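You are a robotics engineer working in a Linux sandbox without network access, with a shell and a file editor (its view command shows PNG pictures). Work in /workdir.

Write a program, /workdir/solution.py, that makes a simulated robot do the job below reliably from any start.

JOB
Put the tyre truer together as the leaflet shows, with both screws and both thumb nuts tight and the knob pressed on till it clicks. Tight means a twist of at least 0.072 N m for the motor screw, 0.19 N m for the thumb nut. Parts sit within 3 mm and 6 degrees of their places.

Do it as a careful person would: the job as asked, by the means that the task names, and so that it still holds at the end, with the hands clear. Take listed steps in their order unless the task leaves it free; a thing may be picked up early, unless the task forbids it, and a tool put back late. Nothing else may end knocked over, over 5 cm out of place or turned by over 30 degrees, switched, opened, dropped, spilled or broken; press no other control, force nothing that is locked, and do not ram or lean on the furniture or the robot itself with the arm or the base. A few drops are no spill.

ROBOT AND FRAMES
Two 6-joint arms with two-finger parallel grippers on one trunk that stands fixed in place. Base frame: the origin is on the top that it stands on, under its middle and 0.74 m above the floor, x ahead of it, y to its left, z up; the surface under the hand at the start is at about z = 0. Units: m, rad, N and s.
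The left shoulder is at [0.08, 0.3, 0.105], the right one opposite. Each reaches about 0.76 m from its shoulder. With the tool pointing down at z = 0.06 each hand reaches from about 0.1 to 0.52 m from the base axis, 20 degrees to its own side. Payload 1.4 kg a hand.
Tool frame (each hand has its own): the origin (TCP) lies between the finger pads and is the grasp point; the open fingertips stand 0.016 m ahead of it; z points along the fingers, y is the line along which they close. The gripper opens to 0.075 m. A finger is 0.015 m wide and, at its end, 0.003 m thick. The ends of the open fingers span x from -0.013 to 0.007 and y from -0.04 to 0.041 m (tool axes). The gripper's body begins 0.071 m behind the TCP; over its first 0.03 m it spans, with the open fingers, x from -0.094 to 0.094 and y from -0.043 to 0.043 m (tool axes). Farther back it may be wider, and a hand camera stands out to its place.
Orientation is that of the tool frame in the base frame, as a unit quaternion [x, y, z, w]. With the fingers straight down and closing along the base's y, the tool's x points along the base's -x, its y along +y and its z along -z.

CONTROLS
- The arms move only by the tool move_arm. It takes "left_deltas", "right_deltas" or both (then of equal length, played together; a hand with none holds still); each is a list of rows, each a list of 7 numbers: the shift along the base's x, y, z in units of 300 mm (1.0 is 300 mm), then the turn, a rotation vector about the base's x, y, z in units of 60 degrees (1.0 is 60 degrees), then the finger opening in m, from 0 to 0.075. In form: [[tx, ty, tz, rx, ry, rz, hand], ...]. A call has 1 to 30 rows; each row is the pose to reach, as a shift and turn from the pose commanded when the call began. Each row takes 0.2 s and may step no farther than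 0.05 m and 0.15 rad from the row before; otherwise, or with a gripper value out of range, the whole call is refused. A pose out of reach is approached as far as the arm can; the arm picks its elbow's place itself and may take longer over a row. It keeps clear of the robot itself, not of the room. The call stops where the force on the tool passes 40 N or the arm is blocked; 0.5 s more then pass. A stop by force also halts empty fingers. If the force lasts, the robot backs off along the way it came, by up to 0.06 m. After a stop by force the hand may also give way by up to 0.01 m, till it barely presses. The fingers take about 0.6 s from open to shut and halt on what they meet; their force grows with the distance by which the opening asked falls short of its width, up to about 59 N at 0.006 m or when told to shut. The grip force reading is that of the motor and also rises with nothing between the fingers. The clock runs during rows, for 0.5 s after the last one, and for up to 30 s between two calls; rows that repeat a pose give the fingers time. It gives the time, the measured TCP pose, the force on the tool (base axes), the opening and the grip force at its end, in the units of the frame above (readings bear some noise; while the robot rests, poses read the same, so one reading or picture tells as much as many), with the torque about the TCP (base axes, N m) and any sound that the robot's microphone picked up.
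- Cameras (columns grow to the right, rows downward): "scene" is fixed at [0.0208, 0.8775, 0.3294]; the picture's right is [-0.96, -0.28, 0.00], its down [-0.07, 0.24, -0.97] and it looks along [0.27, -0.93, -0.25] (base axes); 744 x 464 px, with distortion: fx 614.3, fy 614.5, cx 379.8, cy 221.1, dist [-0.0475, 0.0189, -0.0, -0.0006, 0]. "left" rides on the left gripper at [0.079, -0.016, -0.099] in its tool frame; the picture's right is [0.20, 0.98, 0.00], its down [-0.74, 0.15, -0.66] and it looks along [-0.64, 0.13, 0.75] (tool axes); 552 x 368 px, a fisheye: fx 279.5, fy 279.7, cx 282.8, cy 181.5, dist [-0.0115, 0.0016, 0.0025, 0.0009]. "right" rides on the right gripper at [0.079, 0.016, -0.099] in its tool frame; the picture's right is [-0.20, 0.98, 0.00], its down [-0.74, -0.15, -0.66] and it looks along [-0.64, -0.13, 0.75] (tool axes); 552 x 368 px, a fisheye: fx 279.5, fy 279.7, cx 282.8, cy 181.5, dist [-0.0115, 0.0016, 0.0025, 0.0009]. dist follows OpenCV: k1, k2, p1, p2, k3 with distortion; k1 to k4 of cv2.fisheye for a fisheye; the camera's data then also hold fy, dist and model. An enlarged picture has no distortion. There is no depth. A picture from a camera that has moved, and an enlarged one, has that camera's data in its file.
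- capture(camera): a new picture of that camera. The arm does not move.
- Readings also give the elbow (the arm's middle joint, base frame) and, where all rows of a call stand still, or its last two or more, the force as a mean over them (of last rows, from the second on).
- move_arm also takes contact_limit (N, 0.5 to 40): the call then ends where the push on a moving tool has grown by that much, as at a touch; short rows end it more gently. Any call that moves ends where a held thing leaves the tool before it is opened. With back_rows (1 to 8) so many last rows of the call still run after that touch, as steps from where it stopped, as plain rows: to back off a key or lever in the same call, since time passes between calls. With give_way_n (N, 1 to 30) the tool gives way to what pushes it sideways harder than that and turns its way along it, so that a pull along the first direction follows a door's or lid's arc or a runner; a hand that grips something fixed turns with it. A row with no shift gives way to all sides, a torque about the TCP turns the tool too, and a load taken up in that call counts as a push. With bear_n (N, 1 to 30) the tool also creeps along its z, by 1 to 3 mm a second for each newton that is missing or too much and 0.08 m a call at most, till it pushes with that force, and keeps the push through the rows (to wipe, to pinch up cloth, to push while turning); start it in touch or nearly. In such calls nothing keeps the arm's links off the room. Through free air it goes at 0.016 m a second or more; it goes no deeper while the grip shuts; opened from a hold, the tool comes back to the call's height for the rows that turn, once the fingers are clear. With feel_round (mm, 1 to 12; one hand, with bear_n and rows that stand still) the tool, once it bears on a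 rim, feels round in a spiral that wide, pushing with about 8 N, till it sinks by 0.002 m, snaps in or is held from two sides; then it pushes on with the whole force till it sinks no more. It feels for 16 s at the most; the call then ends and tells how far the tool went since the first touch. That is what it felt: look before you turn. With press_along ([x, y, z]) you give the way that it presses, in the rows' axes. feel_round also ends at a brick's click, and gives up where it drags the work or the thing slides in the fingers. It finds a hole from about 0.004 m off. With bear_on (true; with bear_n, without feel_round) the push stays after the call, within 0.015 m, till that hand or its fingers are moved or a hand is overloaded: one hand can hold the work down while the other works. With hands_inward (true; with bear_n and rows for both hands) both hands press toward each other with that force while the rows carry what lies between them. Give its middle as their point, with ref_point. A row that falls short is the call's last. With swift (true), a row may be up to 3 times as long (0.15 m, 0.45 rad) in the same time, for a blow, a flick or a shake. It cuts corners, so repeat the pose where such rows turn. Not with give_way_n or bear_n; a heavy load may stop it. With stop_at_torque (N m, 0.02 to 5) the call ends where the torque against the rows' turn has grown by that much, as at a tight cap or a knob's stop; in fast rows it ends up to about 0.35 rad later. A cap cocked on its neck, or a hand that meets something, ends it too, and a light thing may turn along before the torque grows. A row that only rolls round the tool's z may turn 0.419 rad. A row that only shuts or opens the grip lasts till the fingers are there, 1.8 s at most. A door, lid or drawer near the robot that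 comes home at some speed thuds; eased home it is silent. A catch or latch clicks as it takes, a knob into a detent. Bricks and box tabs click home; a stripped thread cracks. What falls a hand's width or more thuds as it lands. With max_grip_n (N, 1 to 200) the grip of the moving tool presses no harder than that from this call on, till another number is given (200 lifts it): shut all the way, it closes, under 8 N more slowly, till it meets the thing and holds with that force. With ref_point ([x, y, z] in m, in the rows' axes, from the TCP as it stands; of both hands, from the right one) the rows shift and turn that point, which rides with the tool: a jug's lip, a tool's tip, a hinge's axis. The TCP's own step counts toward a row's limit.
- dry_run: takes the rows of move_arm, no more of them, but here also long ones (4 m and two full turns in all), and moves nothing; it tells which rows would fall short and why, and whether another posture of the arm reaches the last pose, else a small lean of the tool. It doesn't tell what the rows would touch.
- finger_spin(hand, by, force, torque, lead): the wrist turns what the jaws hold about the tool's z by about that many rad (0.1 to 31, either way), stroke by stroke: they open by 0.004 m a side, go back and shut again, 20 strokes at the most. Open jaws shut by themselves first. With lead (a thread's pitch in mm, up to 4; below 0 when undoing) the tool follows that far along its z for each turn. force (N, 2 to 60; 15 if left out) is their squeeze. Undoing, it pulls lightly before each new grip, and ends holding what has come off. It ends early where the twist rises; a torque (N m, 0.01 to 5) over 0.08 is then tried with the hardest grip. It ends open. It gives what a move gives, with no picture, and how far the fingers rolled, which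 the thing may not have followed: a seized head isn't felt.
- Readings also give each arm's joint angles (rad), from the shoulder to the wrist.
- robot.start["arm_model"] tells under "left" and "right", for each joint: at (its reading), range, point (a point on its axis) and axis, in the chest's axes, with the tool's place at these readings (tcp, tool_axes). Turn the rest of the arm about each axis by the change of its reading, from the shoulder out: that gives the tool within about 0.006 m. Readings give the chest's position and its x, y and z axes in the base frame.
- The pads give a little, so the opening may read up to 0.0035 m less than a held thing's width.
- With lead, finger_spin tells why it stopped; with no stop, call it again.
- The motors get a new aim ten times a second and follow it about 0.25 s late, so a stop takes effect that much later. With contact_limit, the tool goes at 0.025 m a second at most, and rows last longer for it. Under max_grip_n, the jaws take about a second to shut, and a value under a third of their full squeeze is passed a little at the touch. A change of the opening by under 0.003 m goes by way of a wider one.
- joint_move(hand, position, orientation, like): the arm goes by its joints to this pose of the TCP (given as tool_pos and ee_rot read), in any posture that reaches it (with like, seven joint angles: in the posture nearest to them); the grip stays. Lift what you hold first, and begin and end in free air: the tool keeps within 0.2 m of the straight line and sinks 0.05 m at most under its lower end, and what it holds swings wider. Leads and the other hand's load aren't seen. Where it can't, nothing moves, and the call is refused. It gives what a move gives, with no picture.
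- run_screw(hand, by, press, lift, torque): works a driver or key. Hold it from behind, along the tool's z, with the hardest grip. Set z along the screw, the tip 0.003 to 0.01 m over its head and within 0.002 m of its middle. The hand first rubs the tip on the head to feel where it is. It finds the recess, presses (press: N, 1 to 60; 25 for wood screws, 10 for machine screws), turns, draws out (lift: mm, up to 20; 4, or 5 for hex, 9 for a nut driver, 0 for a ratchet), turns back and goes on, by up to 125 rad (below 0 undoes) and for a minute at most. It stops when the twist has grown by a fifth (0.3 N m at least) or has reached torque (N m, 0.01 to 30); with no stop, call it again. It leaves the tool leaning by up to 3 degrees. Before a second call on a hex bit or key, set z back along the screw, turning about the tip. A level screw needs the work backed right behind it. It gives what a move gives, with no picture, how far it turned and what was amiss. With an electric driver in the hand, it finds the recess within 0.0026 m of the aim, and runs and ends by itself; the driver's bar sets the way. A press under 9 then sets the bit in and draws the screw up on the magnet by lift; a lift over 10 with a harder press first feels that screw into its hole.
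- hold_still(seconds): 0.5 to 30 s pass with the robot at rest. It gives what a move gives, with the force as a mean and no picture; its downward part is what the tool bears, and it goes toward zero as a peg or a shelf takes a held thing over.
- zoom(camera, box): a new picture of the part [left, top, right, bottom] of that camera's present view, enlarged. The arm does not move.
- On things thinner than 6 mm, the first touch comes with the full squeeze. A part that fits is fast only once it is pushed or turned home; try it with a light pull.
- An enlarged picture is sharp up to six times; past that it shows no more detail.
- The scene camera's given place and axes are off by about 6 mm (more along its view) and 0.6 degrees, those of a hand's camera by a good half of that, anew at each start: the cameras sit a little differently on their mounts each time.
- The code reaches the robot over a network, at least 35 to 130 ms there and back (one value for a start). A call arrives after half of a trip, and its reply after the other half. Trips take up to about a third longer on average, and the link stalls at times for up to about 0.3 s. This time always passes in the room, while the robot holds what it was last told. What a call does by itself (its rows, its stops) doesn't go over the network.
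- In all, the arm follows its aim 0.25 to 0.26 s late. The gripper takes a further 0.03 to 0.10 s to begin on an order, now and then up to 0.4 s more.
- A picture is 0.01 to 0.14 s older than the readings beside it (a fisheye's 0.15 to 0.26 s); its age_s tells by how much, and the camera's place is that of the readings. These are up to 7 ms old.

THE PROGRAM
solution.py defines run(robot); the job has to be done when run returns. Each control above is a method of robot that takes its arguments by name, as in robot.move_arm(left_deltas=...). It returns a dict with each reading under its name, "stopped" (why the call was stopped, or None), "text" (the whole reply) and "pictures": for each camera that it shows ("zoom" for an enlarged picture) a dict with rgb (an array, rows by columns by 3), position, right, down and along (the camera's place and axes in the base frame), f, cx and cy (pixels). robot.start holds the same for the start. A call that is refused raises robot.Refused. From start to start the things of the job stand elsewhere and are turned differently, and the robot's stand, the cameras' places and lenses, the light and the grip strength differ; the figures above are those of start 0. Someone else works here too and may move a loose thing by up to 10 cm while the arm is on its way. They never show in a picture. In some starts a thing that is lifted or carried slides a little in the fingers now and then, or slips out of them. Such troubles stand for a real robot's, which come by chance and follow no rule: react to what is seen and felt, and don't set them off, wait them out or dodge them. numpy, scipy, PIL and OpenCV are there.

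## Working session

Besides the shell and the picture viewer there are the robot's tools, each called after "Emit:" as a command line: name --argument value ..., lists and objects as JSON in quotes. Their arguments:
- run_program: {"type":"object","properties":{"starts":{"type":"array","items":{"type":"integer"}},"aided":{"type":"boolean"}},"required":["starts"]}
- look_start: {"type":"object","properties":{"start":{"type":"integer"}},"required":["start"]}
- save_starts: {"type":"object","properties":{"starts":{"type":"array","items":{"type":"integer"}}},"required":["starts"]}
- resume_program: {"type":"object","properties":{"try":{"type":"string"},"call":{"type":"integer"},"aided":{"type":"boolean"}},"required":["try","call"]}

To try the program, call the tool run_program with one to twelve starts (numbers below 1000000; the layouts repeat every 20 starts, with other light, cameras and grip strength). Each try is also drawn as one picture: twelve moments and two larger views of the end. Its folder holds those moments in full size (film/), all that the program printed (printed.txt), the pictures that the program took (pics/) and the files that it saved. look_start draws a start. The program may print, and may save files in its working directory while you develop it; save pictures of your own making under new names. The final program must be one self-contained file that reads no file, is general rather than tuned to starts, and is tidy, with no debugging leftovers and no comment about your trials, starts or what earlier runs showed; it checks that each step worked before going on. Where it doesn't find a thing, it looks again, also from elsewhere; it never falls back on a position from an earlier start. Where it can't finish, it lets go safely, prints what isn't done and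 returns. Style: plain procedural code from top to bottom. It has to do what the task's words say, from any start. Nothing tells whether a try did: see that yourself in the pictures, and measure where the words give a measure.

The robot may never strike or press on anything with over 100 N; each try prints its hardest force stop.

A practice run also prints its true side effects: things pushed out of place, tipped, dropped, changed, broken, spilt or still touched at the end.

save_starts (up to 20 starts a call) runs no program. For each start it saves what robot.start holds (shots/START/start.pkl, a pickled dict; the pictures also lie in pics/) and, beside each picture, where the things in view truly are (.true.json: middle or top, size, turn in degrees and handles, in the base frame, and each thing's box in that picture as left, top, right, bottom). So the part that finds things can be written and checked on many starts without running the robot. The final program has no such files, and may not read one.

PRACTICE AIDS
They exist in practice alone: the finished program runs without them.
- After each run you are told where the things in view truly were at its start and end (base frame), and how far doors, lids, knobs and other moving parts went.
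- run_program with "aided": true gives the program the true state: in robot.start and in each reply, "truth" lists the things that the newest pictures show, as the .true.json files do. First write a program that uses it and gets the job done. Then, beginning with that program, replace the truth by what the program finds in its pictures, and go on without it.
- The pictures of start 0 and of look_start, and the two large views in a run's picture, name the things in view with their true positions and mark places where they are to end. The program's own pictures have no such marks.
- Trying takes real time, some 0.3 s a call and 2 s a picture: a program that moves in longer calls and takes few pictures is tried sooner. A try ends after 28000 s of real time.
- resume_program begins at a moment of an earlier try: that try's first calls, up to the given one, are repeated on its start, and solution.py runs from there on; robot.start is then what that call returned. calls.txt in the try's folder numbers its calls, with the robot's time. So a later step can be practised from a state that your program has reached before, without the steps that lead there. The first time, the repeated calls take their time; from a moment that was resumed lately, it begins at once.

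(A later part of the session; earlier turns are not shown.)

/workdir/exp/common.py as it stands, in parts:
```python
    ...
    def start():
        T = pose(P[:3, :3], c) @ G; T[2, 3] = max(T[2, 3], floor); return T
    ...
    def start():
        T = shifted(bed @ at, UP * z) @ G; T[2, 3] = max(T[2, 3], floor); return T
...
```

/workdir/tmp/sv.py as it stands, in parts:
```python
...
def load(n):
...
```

```bash
cd /workdir && awk '/CHECKPOINT step7/,/CHECKPOINT step8/' runs/033_start22/log.txt | grep -v "bed \[\|in hand\|  snug \|over seat" | cut -c1-200 | tail -52;  awk '/CHECKPOINT step7/,/CHECKPOINT step8/' runs/033_start22/log.txt | grep "  snug " | awk '{printf "%s ", $0 ~ /snug/ ? gensub(/.*snug \[[^]]* ([-0-9.]+) *\].*/,"\\1",1) : ""}'
```

```text
2663     start [-0.9   0.27  6.21 15.57 -9.25  8.42] lead [-1.51  3.28 -4.26] F [-3.3 -1.6 -1.7] lag [-6.38  8.6  -4.85  7.05 -3.1  -7.17]
2667     start [  0.38   0.2    6.55  15.34 -11.13  10.73] lead [-1.32  3.38 -4.26] F [4.4 2.7 1.9] lag [ -5.42   7.1   -2.79   4.54  -2.03 -13.08]
2671     start [-0.56 -0.03  4.47 12.35 -9.51  4.28] lead [-1.6   3.36 -4.26] F [0.8 2.2 1.2] lag [ -6.74   6.48 -10.05  10.85  -1.72  -4.6 ]
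2688 CUT stopped in row 11 (right hand): the torque grew by the amount asked; the commanded pose is now the measured one {} aim [ 0.61  0.6  -0.39 -0.14 -0.13 -1.47] read [ 0.68  0.66 -0.5  -0.18  0.0
2688   stroke 9 height 1.36 twist [-0.06 -0.2  -0.15] F [0.9 2.1 1.3] gap 22.4 27.6 t 1330.5
2697     start [ -1.05  -1.57   6.83  11.94  -3.97 -13.21] lead [-2.12  2.58 -4.26] F [3.1 2.7 0.9] lag [-1.65  6.07 -0.44  0.67 -5.86 12.49]
2700     start [  0.15  -0.28   5.74   8.84  -8.4  -12.7 ] lead [-2.05  2.44 -4.26] F [2.7 1.4 0.8] lag [-5.75  4.01 -3.05  4.29  0.88 15.41]
2703     start [  0.64   0.02   4.64  10.23  -8.41 -11.41] lead [-1.73  2.45 -4.26] F [0.9 0.6 0.6] lag [-3.54  4.49 -6.96  8.73 -1.54 13.15]
2764   snugged False height 1.41 free 0.06
2772     start [-2.44 -1.88  7.72  9.84 -3.87 -3.61] lead [-2.38  1.51 -4.26] F [2.  1.2 0.2] lag [-3.01 10.74 -6.45 -3.32 -3.8  10.61]
2776     start [ 0.33  0.31  4.88  8.97 -7.28 -9.64] lead [-2.21  1.66 -4.26] F [ 1.   0.4 -0.4] lag [-4.38  3.61 -4.72  5.23 -1.07 13.44]
2779     start [ 1.37  0.44  5.13 11.02 -8.7  -9.61] lead [-1.53  1.88 -4.26] F [1.5 1.4 0.7] lag [-2.49  2.32 -2.02  5.56 -1.65 11.6 ]
2797   stroke 11 height 1.89 twist [-0.19  0.07  0.02] F [1.3 0.5 2.7] gap 22.4 29.0 t 1386.6
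2806     start [ -1.52  -0.87   7.2   11.65  -0.15 -10.48] lead [-2.29  1.45 -4.26] F [ 1.7 -0.3  0.1] lag [-1.42  6.61  1.9  -5.96 -4.72 13.02]
2810     start [ -0.01   1.33   5.89  12.59  -6.56 -11.85] lead [-2.29  2.11 -4.26] F [1.6 0.9 1.2] lag [-4.8   4.16 -0.6   2.66 -1.79 16.  ]
2813     start [  1.05  -1.1    4.54  10.05  -3.99 -13.68] lead [-1.77  1.56 -4.26] F [1.3 0.8 1.3] lag [-0.26  4.7  -7.89  6.54 -2.62 11.34]
2876   snugged False height 1.59 free 0.06
2884     start [ -0.13  -1.15   7.21  14.28  -5.18 -10.18] lead [-1.83  0.99 -4.26] F [4.2 2.8 0.9] lag [ 1.02 10.42 -4.06 -0.13 -5.7   7.32]
2887     start [  1.36   0.28   6.95  16.16  -6.92 -12.29] lead [-1.16  1.13 -4.26] F [-3.4 -4.  -1.8] lag [ 1.45  3.77  4.76 -0.35 -6.46  9.87]
2892     start [  0.01   1.23   5.63  11.22  -4.85 -13.01] lead [-1.15  1.74 -4.26] F [4.  3.2 2.5] lag [-2.1  -0.35  7.6  -3.75 -2.72 13.39]
2919   stroke 13 height 1.55 twist [-0.08  0.21  0.07] F [5.5 3.8 3.5] gap 22.4 28.3 t 1448.3
2930     start [ 0.31  0.01  7.47 13.25 -7.33 -0.32] lead [-1.    1.75 -4.26] F [1.9 1.9 0.3] lag [-1.99  5.55  5.7  -3.68 -1.83  1.78]
2934     start [  0.23   0.08   3.81  10.53  -6.78 -11.86] lead [-0.88  1.78 -4.26] F [ 1.  -0.2  1.2] lag [-1.3   1.46 -4.17  8.63 -1.57 12.57]
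2938     start [  0.32  -0.49   6.87  11.77  -7.02 -12.62] lead [-0.73  1.54 -4.26] F [2.2 1.6 2.1] lag [ 0.45  1.96  6.72 -3.68 -3.29  8.96]
2958   stroke 14 height 1.0 twist [-0.14  0.17  0.06] F [2.6 1.9 2.9] gap 22.4 30.5 t 1472.5
2973     start [ 0.66  0.09  7.53 14.12 -9.77 -9.24] lead [-0.4   1.58 -4.26] F [-1.  -0.9 -1.1] lag [ 0.06  5.23  5.83 -1.74 -2.71  5.04]
2977     start [ -0.81   0.25   5.14  13.66  -5.02 -13.63] lead [-0.8   1.71 -4.26] F [1.5 1.2 0.9] lag [ 0.29  2.03 -0.19  2.63 -5.15 10.89]
2980     start [-0.6   0.18  6.07 11.31 -5.28 -7.05] lead [-1.1   1.8  -4.26] F [2.4 0.2 1.2] lag [-1.9   3.69  0.73 -1.2  -2.54  6.9 ]
2992 CUT stopped in row 6 (right hand): the torque grew by the amount asked; the commanded pose is now the measured one {} aim [ 0.6   0.59 -0.38 -0.14 -0.13 -1.47] read [ 0.71  0.63 -0.44 -0.16  0.04
2992   stroke 15 height 0.65 twist [-0.12 -0.04 -0.07] F [1.4 2.2 0.8] gap 23.6 30.2 t 1491.8
2999     start [-2.55 -1.2   5.72  4.95  1.14 -2.48] lead [-2.37  1.2  -4.26] F [2.9 1.  0.5] lag [-2.86  4.12 -1.95 -7.15 -1.54  4.89]
3002     start [ 1.75  1.84  6.29 11.96 -7.74 -5.44] lead [-1.5   2.12 -4.26] F [7.7 7.1 2.5] lag [-4.78 -4.67 14.84 -6.49 -1.24  9.67]
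3006     start [ 0.33  0.24  4.54  5.02 -3.01 -5.36] lead [-1.33  2.24 -4.26] F [2.8 2.1 1. ] lag [-4.21 -6.82 11.34 -6.68 -0.6  10.68]
3059   snugged False height 0.58 free 0.06
3066     start [  0.41  -0.89   7.28  10.14 -11.02  -3.93] lead [-1.12  1.8  -4.26] F [ 0.5 -0.6 -0.6] lag [-1.99  7.77 -1.29  2.54  1.78  4.46]
3070     start [ 0.31 -0.05  4.09  7.89 -4.07 -8.65] lead [-0.97  1.78 -4.26] F [ 0.8  0.1 -0.1] lag [-1.53 -0.33 -1.29  3.09 -1.81  8.61]
3073     start [  0.33   0.19   6.67   8.26  -7.75 -10.8 ] lead [-0.8   1.87 -4.26] F [1.3 1.1 0.6] lag [-1.1  -1.37 10.35 -4.88 -0.65 10.07]
3128   snugged False height 0.48 free 0.06
3133     start [-0.21 -0.09  8.08 12.72 -5.07 -6.37] lead [-0.9   1.82 -4.26] F [2.7 2.9 0.4] lag [-0.2   1.33 11.82 -8.83 -4.97  5.51]
3137     start [ -0.    -0.09   5.83  11.63  -5.17 -10.75] lead [-0.91  1.77 -4.26] F [1.5 0.2 1.5] lag [ 0.23  0.24  5.35 -1.13 -5.09  9.8 ]
3139     start [ -0.11   0.1    5.68  10.28  -5.43 -12.81] lead [-0.96  1.82 -4.26] F [1.7 0.8 0.9] lag [-0.67 -0.48  6.05 -2.12 -2.61 12.5 ]
3191   snugged False height 0.42 free 0.06
3199     start [-0.11 -0.56  8.65 11.96 -8.97 -5.3 ] lead [-1.02  1.54 -4.26] F [8.7 7.4 2.5] lag [ -4.55   1.95  12.76 -10.6   -0.71   7.52]
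3203     start [  0.14  -0.4    3.72   6.75  -2.52 -10.74] lead [-0.94  1.34 -4.26] F [-0.2  0.2  1.2] lag [ 0.92 -3.61  3.54 -0.99 -2.81  8.51]
3207     start [ 0.39  0.77  6.06  9.5  -4.93 -9.07] lead [-0.75  1.73 -4.26] F [1.3 1.5 1. ] lag [-1.49 -3.49 12.17 -7.06 -1.69  8.33]
3215 CUT stopped in row 4 (right hand): the torque grew by the amount asked; the commanded pose is now the measured one {} aim [ 0.6   0.6  -0.38 -0.15 -0.13 -1.48] read [ 0.71  0.61 -0.4  -0.14  0.06
3215   stroke 19 height -0.04 twist [-0.07 -0.08 -0.33] F [2.  2.4 1.4] gap 22.4 28.6 t 1614.7
3222     start [ -0.15  -0.76   5.8    8.89  -4.73 -19.97] lead [-0.82  1.34 -4.26] F [ 0.5  0.7 -0.3] lag [ 0.35  1.26  1.81  1.29 -0.79 16.52]
3226     start [ -0.01  -0.43   4.35   9.57  -5.83 -19.84] lead [-0.83  1.13 -4.26] F [2.1 1.2 1.3] lag [-0.07  3.28 -5.88  7.07 -0.79 17.61]
3230     start [  0.21   0.31   4.47  10.    -9.17 -18.2 ] lead [-0.73  1.28 -4.26] F [2.1 0.6 1.2] lag [-0.98  3.04 -5.81  9.88  0.3  18.65]
3249   snugged True height 0.27 free 0.06
3252 CHECKPOINT step8 call 1029 t 1632.5 pic 164 cpu 60.36
0.01 0.06 0.07 0.08 0.06 0.03 0.02 0.03 0.07 0.02 0.12 0.06 0.04 0.04 0.07 0.08 0. 0.1 0.1 0.04 0.11 0.06 0.05 0.04 0.08 0.05 0.05 0.03 0.06 0.06 0.04 0.06 0.09 0.05 0.13 0.1 0.1 0.14 0.06 0.1 0.09 0.04 0.11 0.08 0. 0.07 0.11 0.09 0.11 0.06 0.1 0.1 0.04 0.09 0.09 0.07 0.07 0.04 0.07 0.04 0.05 0.04 0.05 0.03 0.07 0.05 0.09 0.1 0.07 0.05 0.03 0.01 0.06 0.11 0.06 0.05 0.11 0.05 -0.01 0.04 0.07 0.06 0.05 0.06 0.09 0.07 0.13 0.05 0.02 0.02 0.07 0.05 0.02 0.02 0.04 0.01 0.03 0.02 -0.03 0.09 0.02 0.12 0.07 0.07 0.01 0.11 0.04 0.09 0.04 0.06 0.05 0.08 0.1 0.06 0.09 0.1 0.08 0.08 0.07 0.09 0.09 0.08 0.08 0.07 0.17 0.06 0.07 0.11 0.13 0.18 0.12 0.12 0.14 0.14 0.13 0.2 0.13 0.13 0.14 0.12 0.09 0.12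 0.14 0.18 0.24 0.13 0.16 0.31 0.38 
```

```bash
cd /workdir && python - <<'E'
import pickle,glob,numpy as np
np.set_printoptions(precision=3,suppress=True,linewidth=200)
for d in sorted(glob.glob('runs/033*')):
    f=sorted(glob.glob(d+'/step*.pkl'))[-1];e=pickle.load(open(f,'rb'))['mat']['errors']
    print(d[-2:],e[:6],e[6:10],'|',e[22:28],e[28:32])
E
grep -B6 -A12 "joint 4" runs/033_start22/log.txt | grep -v "bed \[\|in hand" | cut -c1-330
```

```text
20 [-0.028 -0.009  0.    -0.064  0.05  -0.033] [0.001 0.    0.012 0.017] | [-0.019  0.008  0.008 -0.024  0.021  0.052] [ 0.001 -0.002  0.007  0.008]
21 [ 0.013  0.002  0.013  0.01  -0.054  0.021] [ 0.001 -0.     0.01   0.009] | [ 0.004  0.003  0.001  0.004 -0.004 -0.01 ] [0.001 0.002 0.01  0.013]
22 [ 0.036 -0.001  0.015  0.004 -0.029 -0.037] [ 0.001 -0.     0.007  0.013] | [ 0.021 -0.002  0.004 -0.069  0.032 -0.031] [ 0.    -0.001  0.006  0.018]
23 [ 0.018 -0.007  0.01   0.009  0.003 -0.035] [0.001 0.001 0.009 0.017] | [ 0.016 -0.006 -0.002 -0.037  0.008 -0.081] [0.001 0.002 0.011 0.014]
24 [-0.035 -0.003 -0.004 -0.023  0.003  0.012] [0.001 0.001 0.006 0.002] | [-0.044  0.     0.     0.072  0.035 -0.027] [0.001 0.002 0.012 0.014]
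25 [ 0.021  0.005  0.009  0.036  0.002 -0.018] [ 0.001 -0.001  0.009  0.01 ] | [ 0.03  -0.    -0.004 -0.025 -0.005  0.029] [ 0.001 -0.001  0.003  0.004]
26 [ 0.008 -0.004  0.013  0.035 -0.02  -0.022] [ 0.001 -0.002  0.016  0.016] | [-0.    -0.004 -0.018  0.03   0.023 -0.04 ] [0.001 0.004 0.01  0.007]
27 [ 0.019 -0.002  0.     0.068 -0.039 -0.137] [ 0.001  0.003  0.014 -0.005] | [ 0.018 -0.009  0.008  0.028 -0.019 -0.108] [0.001 0.001 0.004 0.027]
28 [ 0.04   0.003  0.01   0.031  0.039 -0.015] [0.001 0.    0.008 0.013] | [ 0.057 -0.004 -0.005 -0.118  0.008 -0.027] [0.001 0.001 0.012 0.006]
29 [ 0.002 -0.011  0.017  0.009  0.022  0.143] [ 0.001 -0.001  0.008  0.018] | [ 0.008  0.006  0.005 -0.011  0.007 -0.007] [0.001 0.    0.008 0.014]
30 [-0.005 -0.008 -0.002  0.023  0.013 -0.06 ] [0.001 0.002 0.01  0.019] | [-0.003  0.005 -0.004  0.028  0.021  0.025] [0.001 0.001 0.008 0.019]
31 [ 0.008 -0.     0.005  0.019  0.017  0.031] [0.001 0.001 0.009 0.014] | [ 0.018 -0.009  0.003 -0.027 -0.021  0.031] [0.001 0.003 0.004 0.009]
2358     pushed 0.0 5.45 F [3.2 1.7 2.8]
2362 strokes right 172.5 lean 0.1 yaw 120.08
2369   travel right z 0.13 to [372.41 -58.84 116.67] t 1131.1
2373     over seat [ 0.07 -0.21  5.21  0.    0.    0.  ] 0.74
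2374 CUT None {'right hand out of reach, approached as far as the arm can': 'row 5 (row 5: joint 4 at its end (1 is at the shoulder); short by 0.004 m and 0.017 rad)'} aim [ 0.71  0.61 -0.49 -0.06  0.07  1.43] read [ 0.7   0.6  -0.51 -0.04  0.07  1.42]
2376     line up [  0.14   1.59  -7.96 -10.05   8.76   7.46]
2383     over seat [ 0.12 -0.39  5.24  0.    0.    0.  ] 0.82
2383     start [ -1.73   1.43   5.47   9.66 -11.56   9.46] lead [-0.74  2.07 -4.26] F [ 0.9 -0.2  1.8] lag [ -6.8    4.3  -13.03  11.22   1.11  -7.81]
2389     start [ -0.5    1.42   6.71  12.56 -14.99   8.16] lead [-1.    2.78 -4.26] F [2.2 1.7 1.3] lag [-8.1   8.76 -5.26  7.71  3.15 -5.95]
2392     start [ -0.23   1.24   7.39  12.2  -16.64   7.65] lead [-1.11  3.41 -4.26] F [2.4 2.  0.5] lag [-8.82  5.76  1.55  3.95  3.11 -5.22]
2406   stroke 1 height 5.24 twist [-0.01 -0.09  0.04] F [1.2 0.7 1.2] gap 23.6 29.1 t 1151.7
2414     over seat [ 0.04 -0.29  4.62  0.    0.    0.  ] 0.87
2414     start [-2.53 -0.78  7.43 13.   -7.88 13.07] lead [-2.37  3.01 -4.26] F [3.  2.4 0.5] lag [ -7.    14.6  -10.3    1.89  -3.34 -13.68]
2418     start [  0.17   1.15   6.39  13.71 -11.21   8.64] lead [-2.29  3.59 -4.26] F [2.2 2.3 0.1] lag [-8.43  6.44 -2.92  3.73 -1.69 -6.69]
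2422     start [  1.32   0.74   6.07  12.31 -12.52   8.24] lead [-1.63  3.85 -4.26] F [4.7 2.4 2.3] lag [-8.44  6.04 -1.57  6.05  1.37 -6.45]
```

View /workdir/runs/033_start27/film.png

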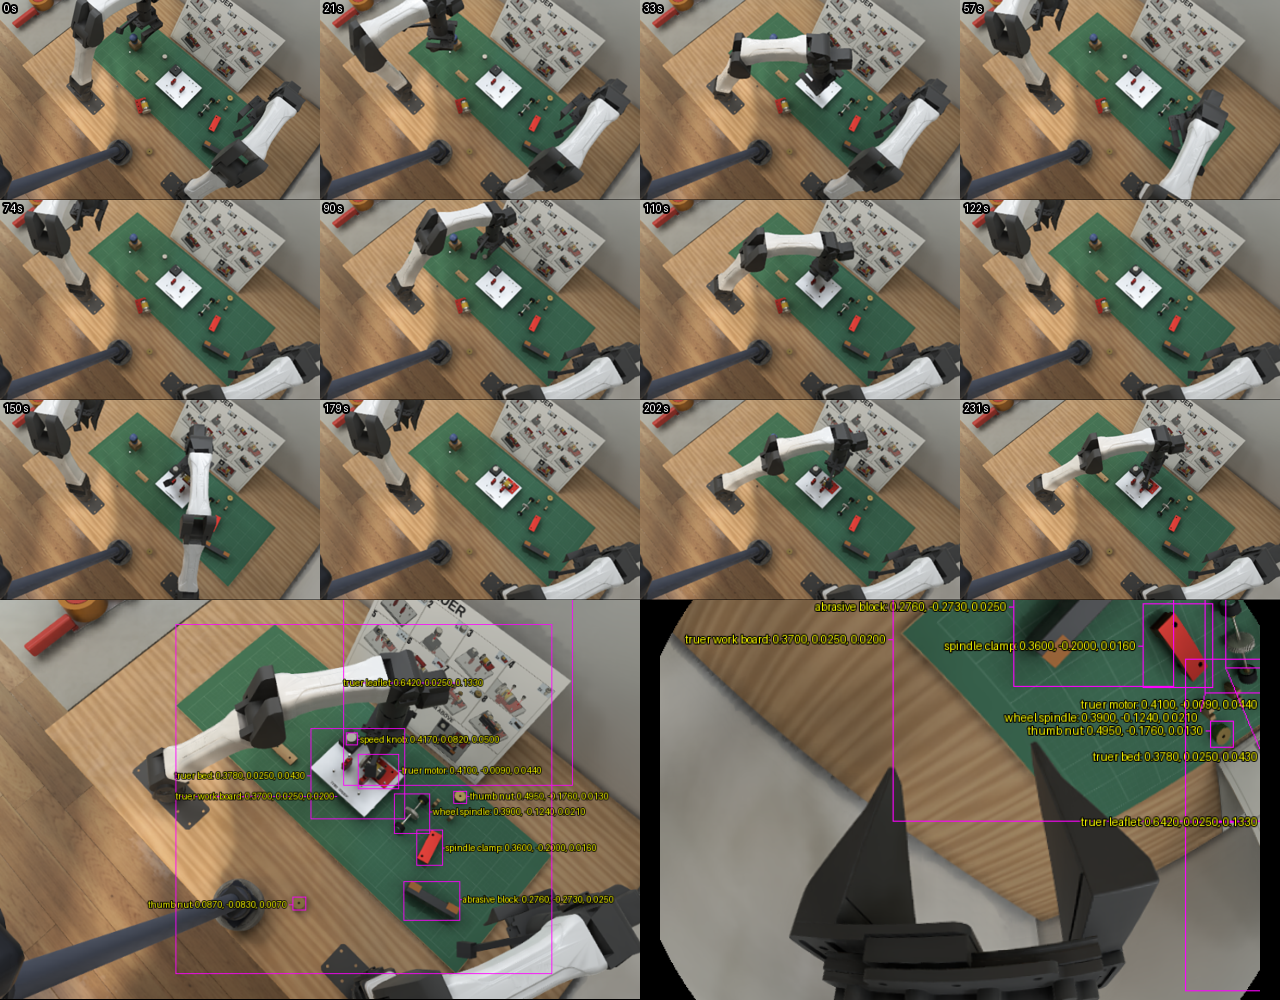

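```bash
cd /workdir && python - <<'E'
import pickle,glob,numpy as np
np.set_printoptions(precision=3,suppress=True,linewidth=200)
for d in sorted(glob.glob('runs/03[123]*')):
    f=sorted(glob.glob(d+'/s*.pkl'))[-2];m=pickle.load(open(f,'rb'))['mat'];e=m['errors'];l=d[-11:]
    for h,o in (('left',0),('right',22)):
        A=np.array([t['angles'] for t in m['fixes'] if t['hand']==h])
        l+=f' | bias {e[o+3]:6.3f} a3 {np.sort(A[:,3])[-4:]} bias5 {e[o+5]:6.3f} a5 {A[:,5].min():.2f} {A[:,5].max():.2f}'
    print(l)
E
python - <<'E'
import pickle
s=pickle.load(open('/workdir/shots/0/start.pkl','rb'))
for j in s['arm_model']['left']['joints'] if isinstance(s['arm_model']['left'],dict) and 'joints' in s['arm_model']['left'] else [s['arm_model']['left']]: print(j)
E
```

```text
/031_start0 | bias -0.064 a3 [-0.082 -0.082 -0.072 -0.07 ] bias5 -0.031 a5 -1.80 1.98 | bias -0.017 a3 [-0.083 -0.074 -0.073 -0.072] bias5  0.052 a5 -1.48 1.91
/031_start1 | bias  0.009 a3 [-0.077 -0.076 -0.068 -0.066] bias5  0.016 a5 -1.58 1.73 | bias  0.006 a3 [-0.085 -0.078 -0.077 -0.075] bias5 -0.012 a5 -1.67 1.27
/031_start3 | bias  0.013 a3 [-0.083 -0.082 -0.081 -0.071] bias5 -0.036 a5 -1.84 1.62 | bias -0.036 a3 [-0.07 -0.07 -0.06 -0.06] bias5 -0.079 a5 -0.89 1.38
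/031_start4 | bias -0.024 a3 [-0.079 -0.076 -0.073 -0.068] bias5  0.008 a5 -1.28 1.00 | bias  0.069 a3 [-0.108 -0.09  -0.088 -0.081] bias5 -0.026 a5 -1.52 1.66
/032_start2 | bias  0.006 a3 [-0.074 -0.073 -0.073 -0.073] bias5 -0.039 a5 -1.83 1.45 | bias -0.065 a3 [-0.079 -0.078 -0.072 -0.069] bias5 -0.033 a5 -0.97 1.33
/032_start5 | bias  0.034 a3 [-0.082 -0.076 -0.074 -0.068] bias5 -0.020 a5 -1.22 0.97 | bias -0.025 a3 [-0.078 -0.076 -0.07  -0.07 ] bias5  0.025 a5 -1.00 1.26
/032_start6 | bias  0.030 a3 [-0.101 -0.091 -0.085 -0.084] bias5 -0.014 a5 -1.84 1.74 | bias  0.028 a3 [-0.075 -0.073 -0.072 -0.07 ] bias5 -0.040 a5 -0.93 1.27
/032_start7 | bias  0.068 a3 [-0.096 -0.088 -0.084 -0.083] bias5 -0.134 a5 -1.18 1.05 | bias  0.028 a3 [-0.069 -0.067 -0.065 -0.064] bias5 -0.106 a5 -1.49 1.50
/032_start8 | bias  0.029 a3 [-0.081 -0.079 -0.075 -0.073] bias5 -0.014 a5 -1.47 1.27 | bias -0.125 a3 [-0.072 -0.067 -0.064 -0.063] bias5 -0.025 a5 -1.51 1.68
/032_start9 | bias  0.014 a3 [-0.085 -0.083 -0.081 -0.079] bias5  0.139 a5 -1.33 1.61 | bias -0.011 a3 [-0.07  -0.068 -0.065 -0.063] bias5 -0.006 a5 -1.66 1.47
033_start20 | bias -0.064 a3 [-0.072 -0.068 -0.067 -0.062] bias5 -0.033 a5 -1.80 1.97 | bias -0.024 a3 [-0.077 -0.073 -0.072 -0.069] bias5  0.052 a5 -1.26 1.44
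033_start21 | bias  0.010 a3 [-0.069 -0.069 -0.068 -0.066] bias5  0.021 a5 -1.61 1.75 | bias  0.004 a3 [-0.076 -0.067 -0.065 -0.063] bias5 -0.010 a5 -1.77 1.92
033_start22 | bias  0.004 a3 [-0.074 -0.073 -0.07  -0.069] bias5 -0.037 a5 -1.83 1.89 | bias -0.069 a3 [-0.083 -0.081 -0.08  -0.074] bias5 -0.031 a5 -1.85 1.43
033_start23 | bias  0.009 a3 [-0.087 -0.083 -0.081 -0.069] bias5 -0.035 a5 -1.84 2.00 | bias -0.037 a3 [-0.075 -0.067 -0.067 -0.066] bias5 -0.081 a5 -1.98 1.89
033_start24 | bias -0.023 a3 [-0.077 -0.076 -0.075 -0.061] bias5  0.012 a5 -1.30 1.41 | bias  0.072 a3 [-0.098 -0.088 -0.085 -0.082] bias5 -0.027 a5 -1.77 1.69
033_start25 | bias  0.036 a3 [-0.075 -0.074 -0.072 -0.067] bias5 -0.018 a5 -1.24 1.91 | bias -0.025 a3 [-0.073 -0.073 -0.066 -0.06 ] bias5  0.029 a5 -1.04 1.26
033_start26 | bias  0.035 a3 [-0.088 -0.087 -0.081 -0.073] bias5 -0.022 a5 -1.84 1.99 | bias  0.030 a3 [-0.081 -0.08  -0.063 -0.059] bias5 -0.040 a5 -0.94 1.30
033_start27 | bias  0.068 a3 [-0.092 -0.087 -0.084 -0.069] bias5 -0.137 a5 -1.20 1.07 | bias  0.028 a3 [-0.086 -0.079 -0.078 -0.075] bias5 -0.108 a5 -0.90 1.51
033_start28 | bias  0.031 a3 [-0.08  -0.077 -0.077 -0.076] bias5 -0.015 a5 -1.83 1.94 | bias -0.118 a3 [-0.071 -0.07  -0.068 -0.066] bias5 -0.027 a5 -1.74 1.63
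033_start29 | bias  0.009 a3 [-0.073 -0.073 -0.066 -0.065] bias5  0.143 a5 -1.35 1.88 | bias -0.011 a3 [-0.077 -0.07  -0.07  -0.069] bias5 -0.007 a5 -1.77 1.89
033_start30 | bias  0.023 a3 [-0.077 -0.073 -0.073 -0.068] bias5 -0.060 a5 -1.49 2.00 | bias  0.028 a3 [-0.076 -0.075 -0.07  -0.063] bias5  0.025 a5 -1.83 1.81
033_start31 | bias  0.019 a3 [-0.075 -0.071 -0.071 -0.064] bias5  0.031 a5 -1.29 1.99 | bias -0.027 a3 [-0.084 -0.077 -0.076 -0.072] bias5  0.031 a5 -1.80 1.29
{'at': [0.00681, 0.4372, 0.0, 1.31598, 1.40935, 1.56818, 0.0082], 'range': [[-2.58309, 3.01942], [-1.53589, 2.05949], [0.0, 0.0], [0.03491, 3.05433], [-1.53589, 1.53589], [0.03491, 3.10669], [-2.05949, 2.05949]], 'point': [[0.06, 0.3, -0.0409], [0.08, 0.2998, 0.0], [0.08, 0.2998, 0.0], [0.1918, 0.2991, 0.2392], [0.4436, 0.2974, 0.2538], [0.4816, 0.2971, 0.179], [0.4413, 0.2973, 0.1445]], 'axis': [[0.0, 0.0, -1.0], [0.0068, 1.0, 0.0], [0.0, 0.0, 0.0], [0.0068, 1.0, 0.0], [0.0068, 1.0, 0.0], [0.9998, -0.0068, -0.0209], [0.0209, 0.0025, 0.9998]], 'slides': [False, False, False, False, False, False, False], 'tcp': [0.3946, 0.2969, 0.0144], 'tool_axes': [[-0.9998, -0.0013, 0.0209], [-0.0014, 1.0, -0.0025], [-0.0209, -0.0025, -0.9998]]}
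```

```bash
cd /workdir; ls; wc -l mod/*.py; cat build.py
```

```text
build.py
data
exp
lib.py
mod
mod_v1
mod_v2
pics
runs
shots
solution.py
src
start0
tmp
  129 mod/a_geom.py
  348 mod/b_see.py
  228 mod/c_arm.py
   64 mod/d_parts.py
  258 mod/e_find.py
  163 mod/f_plan.py
  126 mod/g_move.py
  443 mod/h_work.py
 1759 total
import sys,glob
src=''.join(open(p).read() for p in sorted(glob.glob('/workdir/mod/*.py')))
open('/workdir/lib.py','w').write(src+'\ndef say(*a): pass\ndef keep(*a): pass\n')
if len(sys.argv)>1:
    for e in sys.argv[1:]: src+='\n\n'+open(e).read()
    open('/workdir/solution.py','w').write(src)
```

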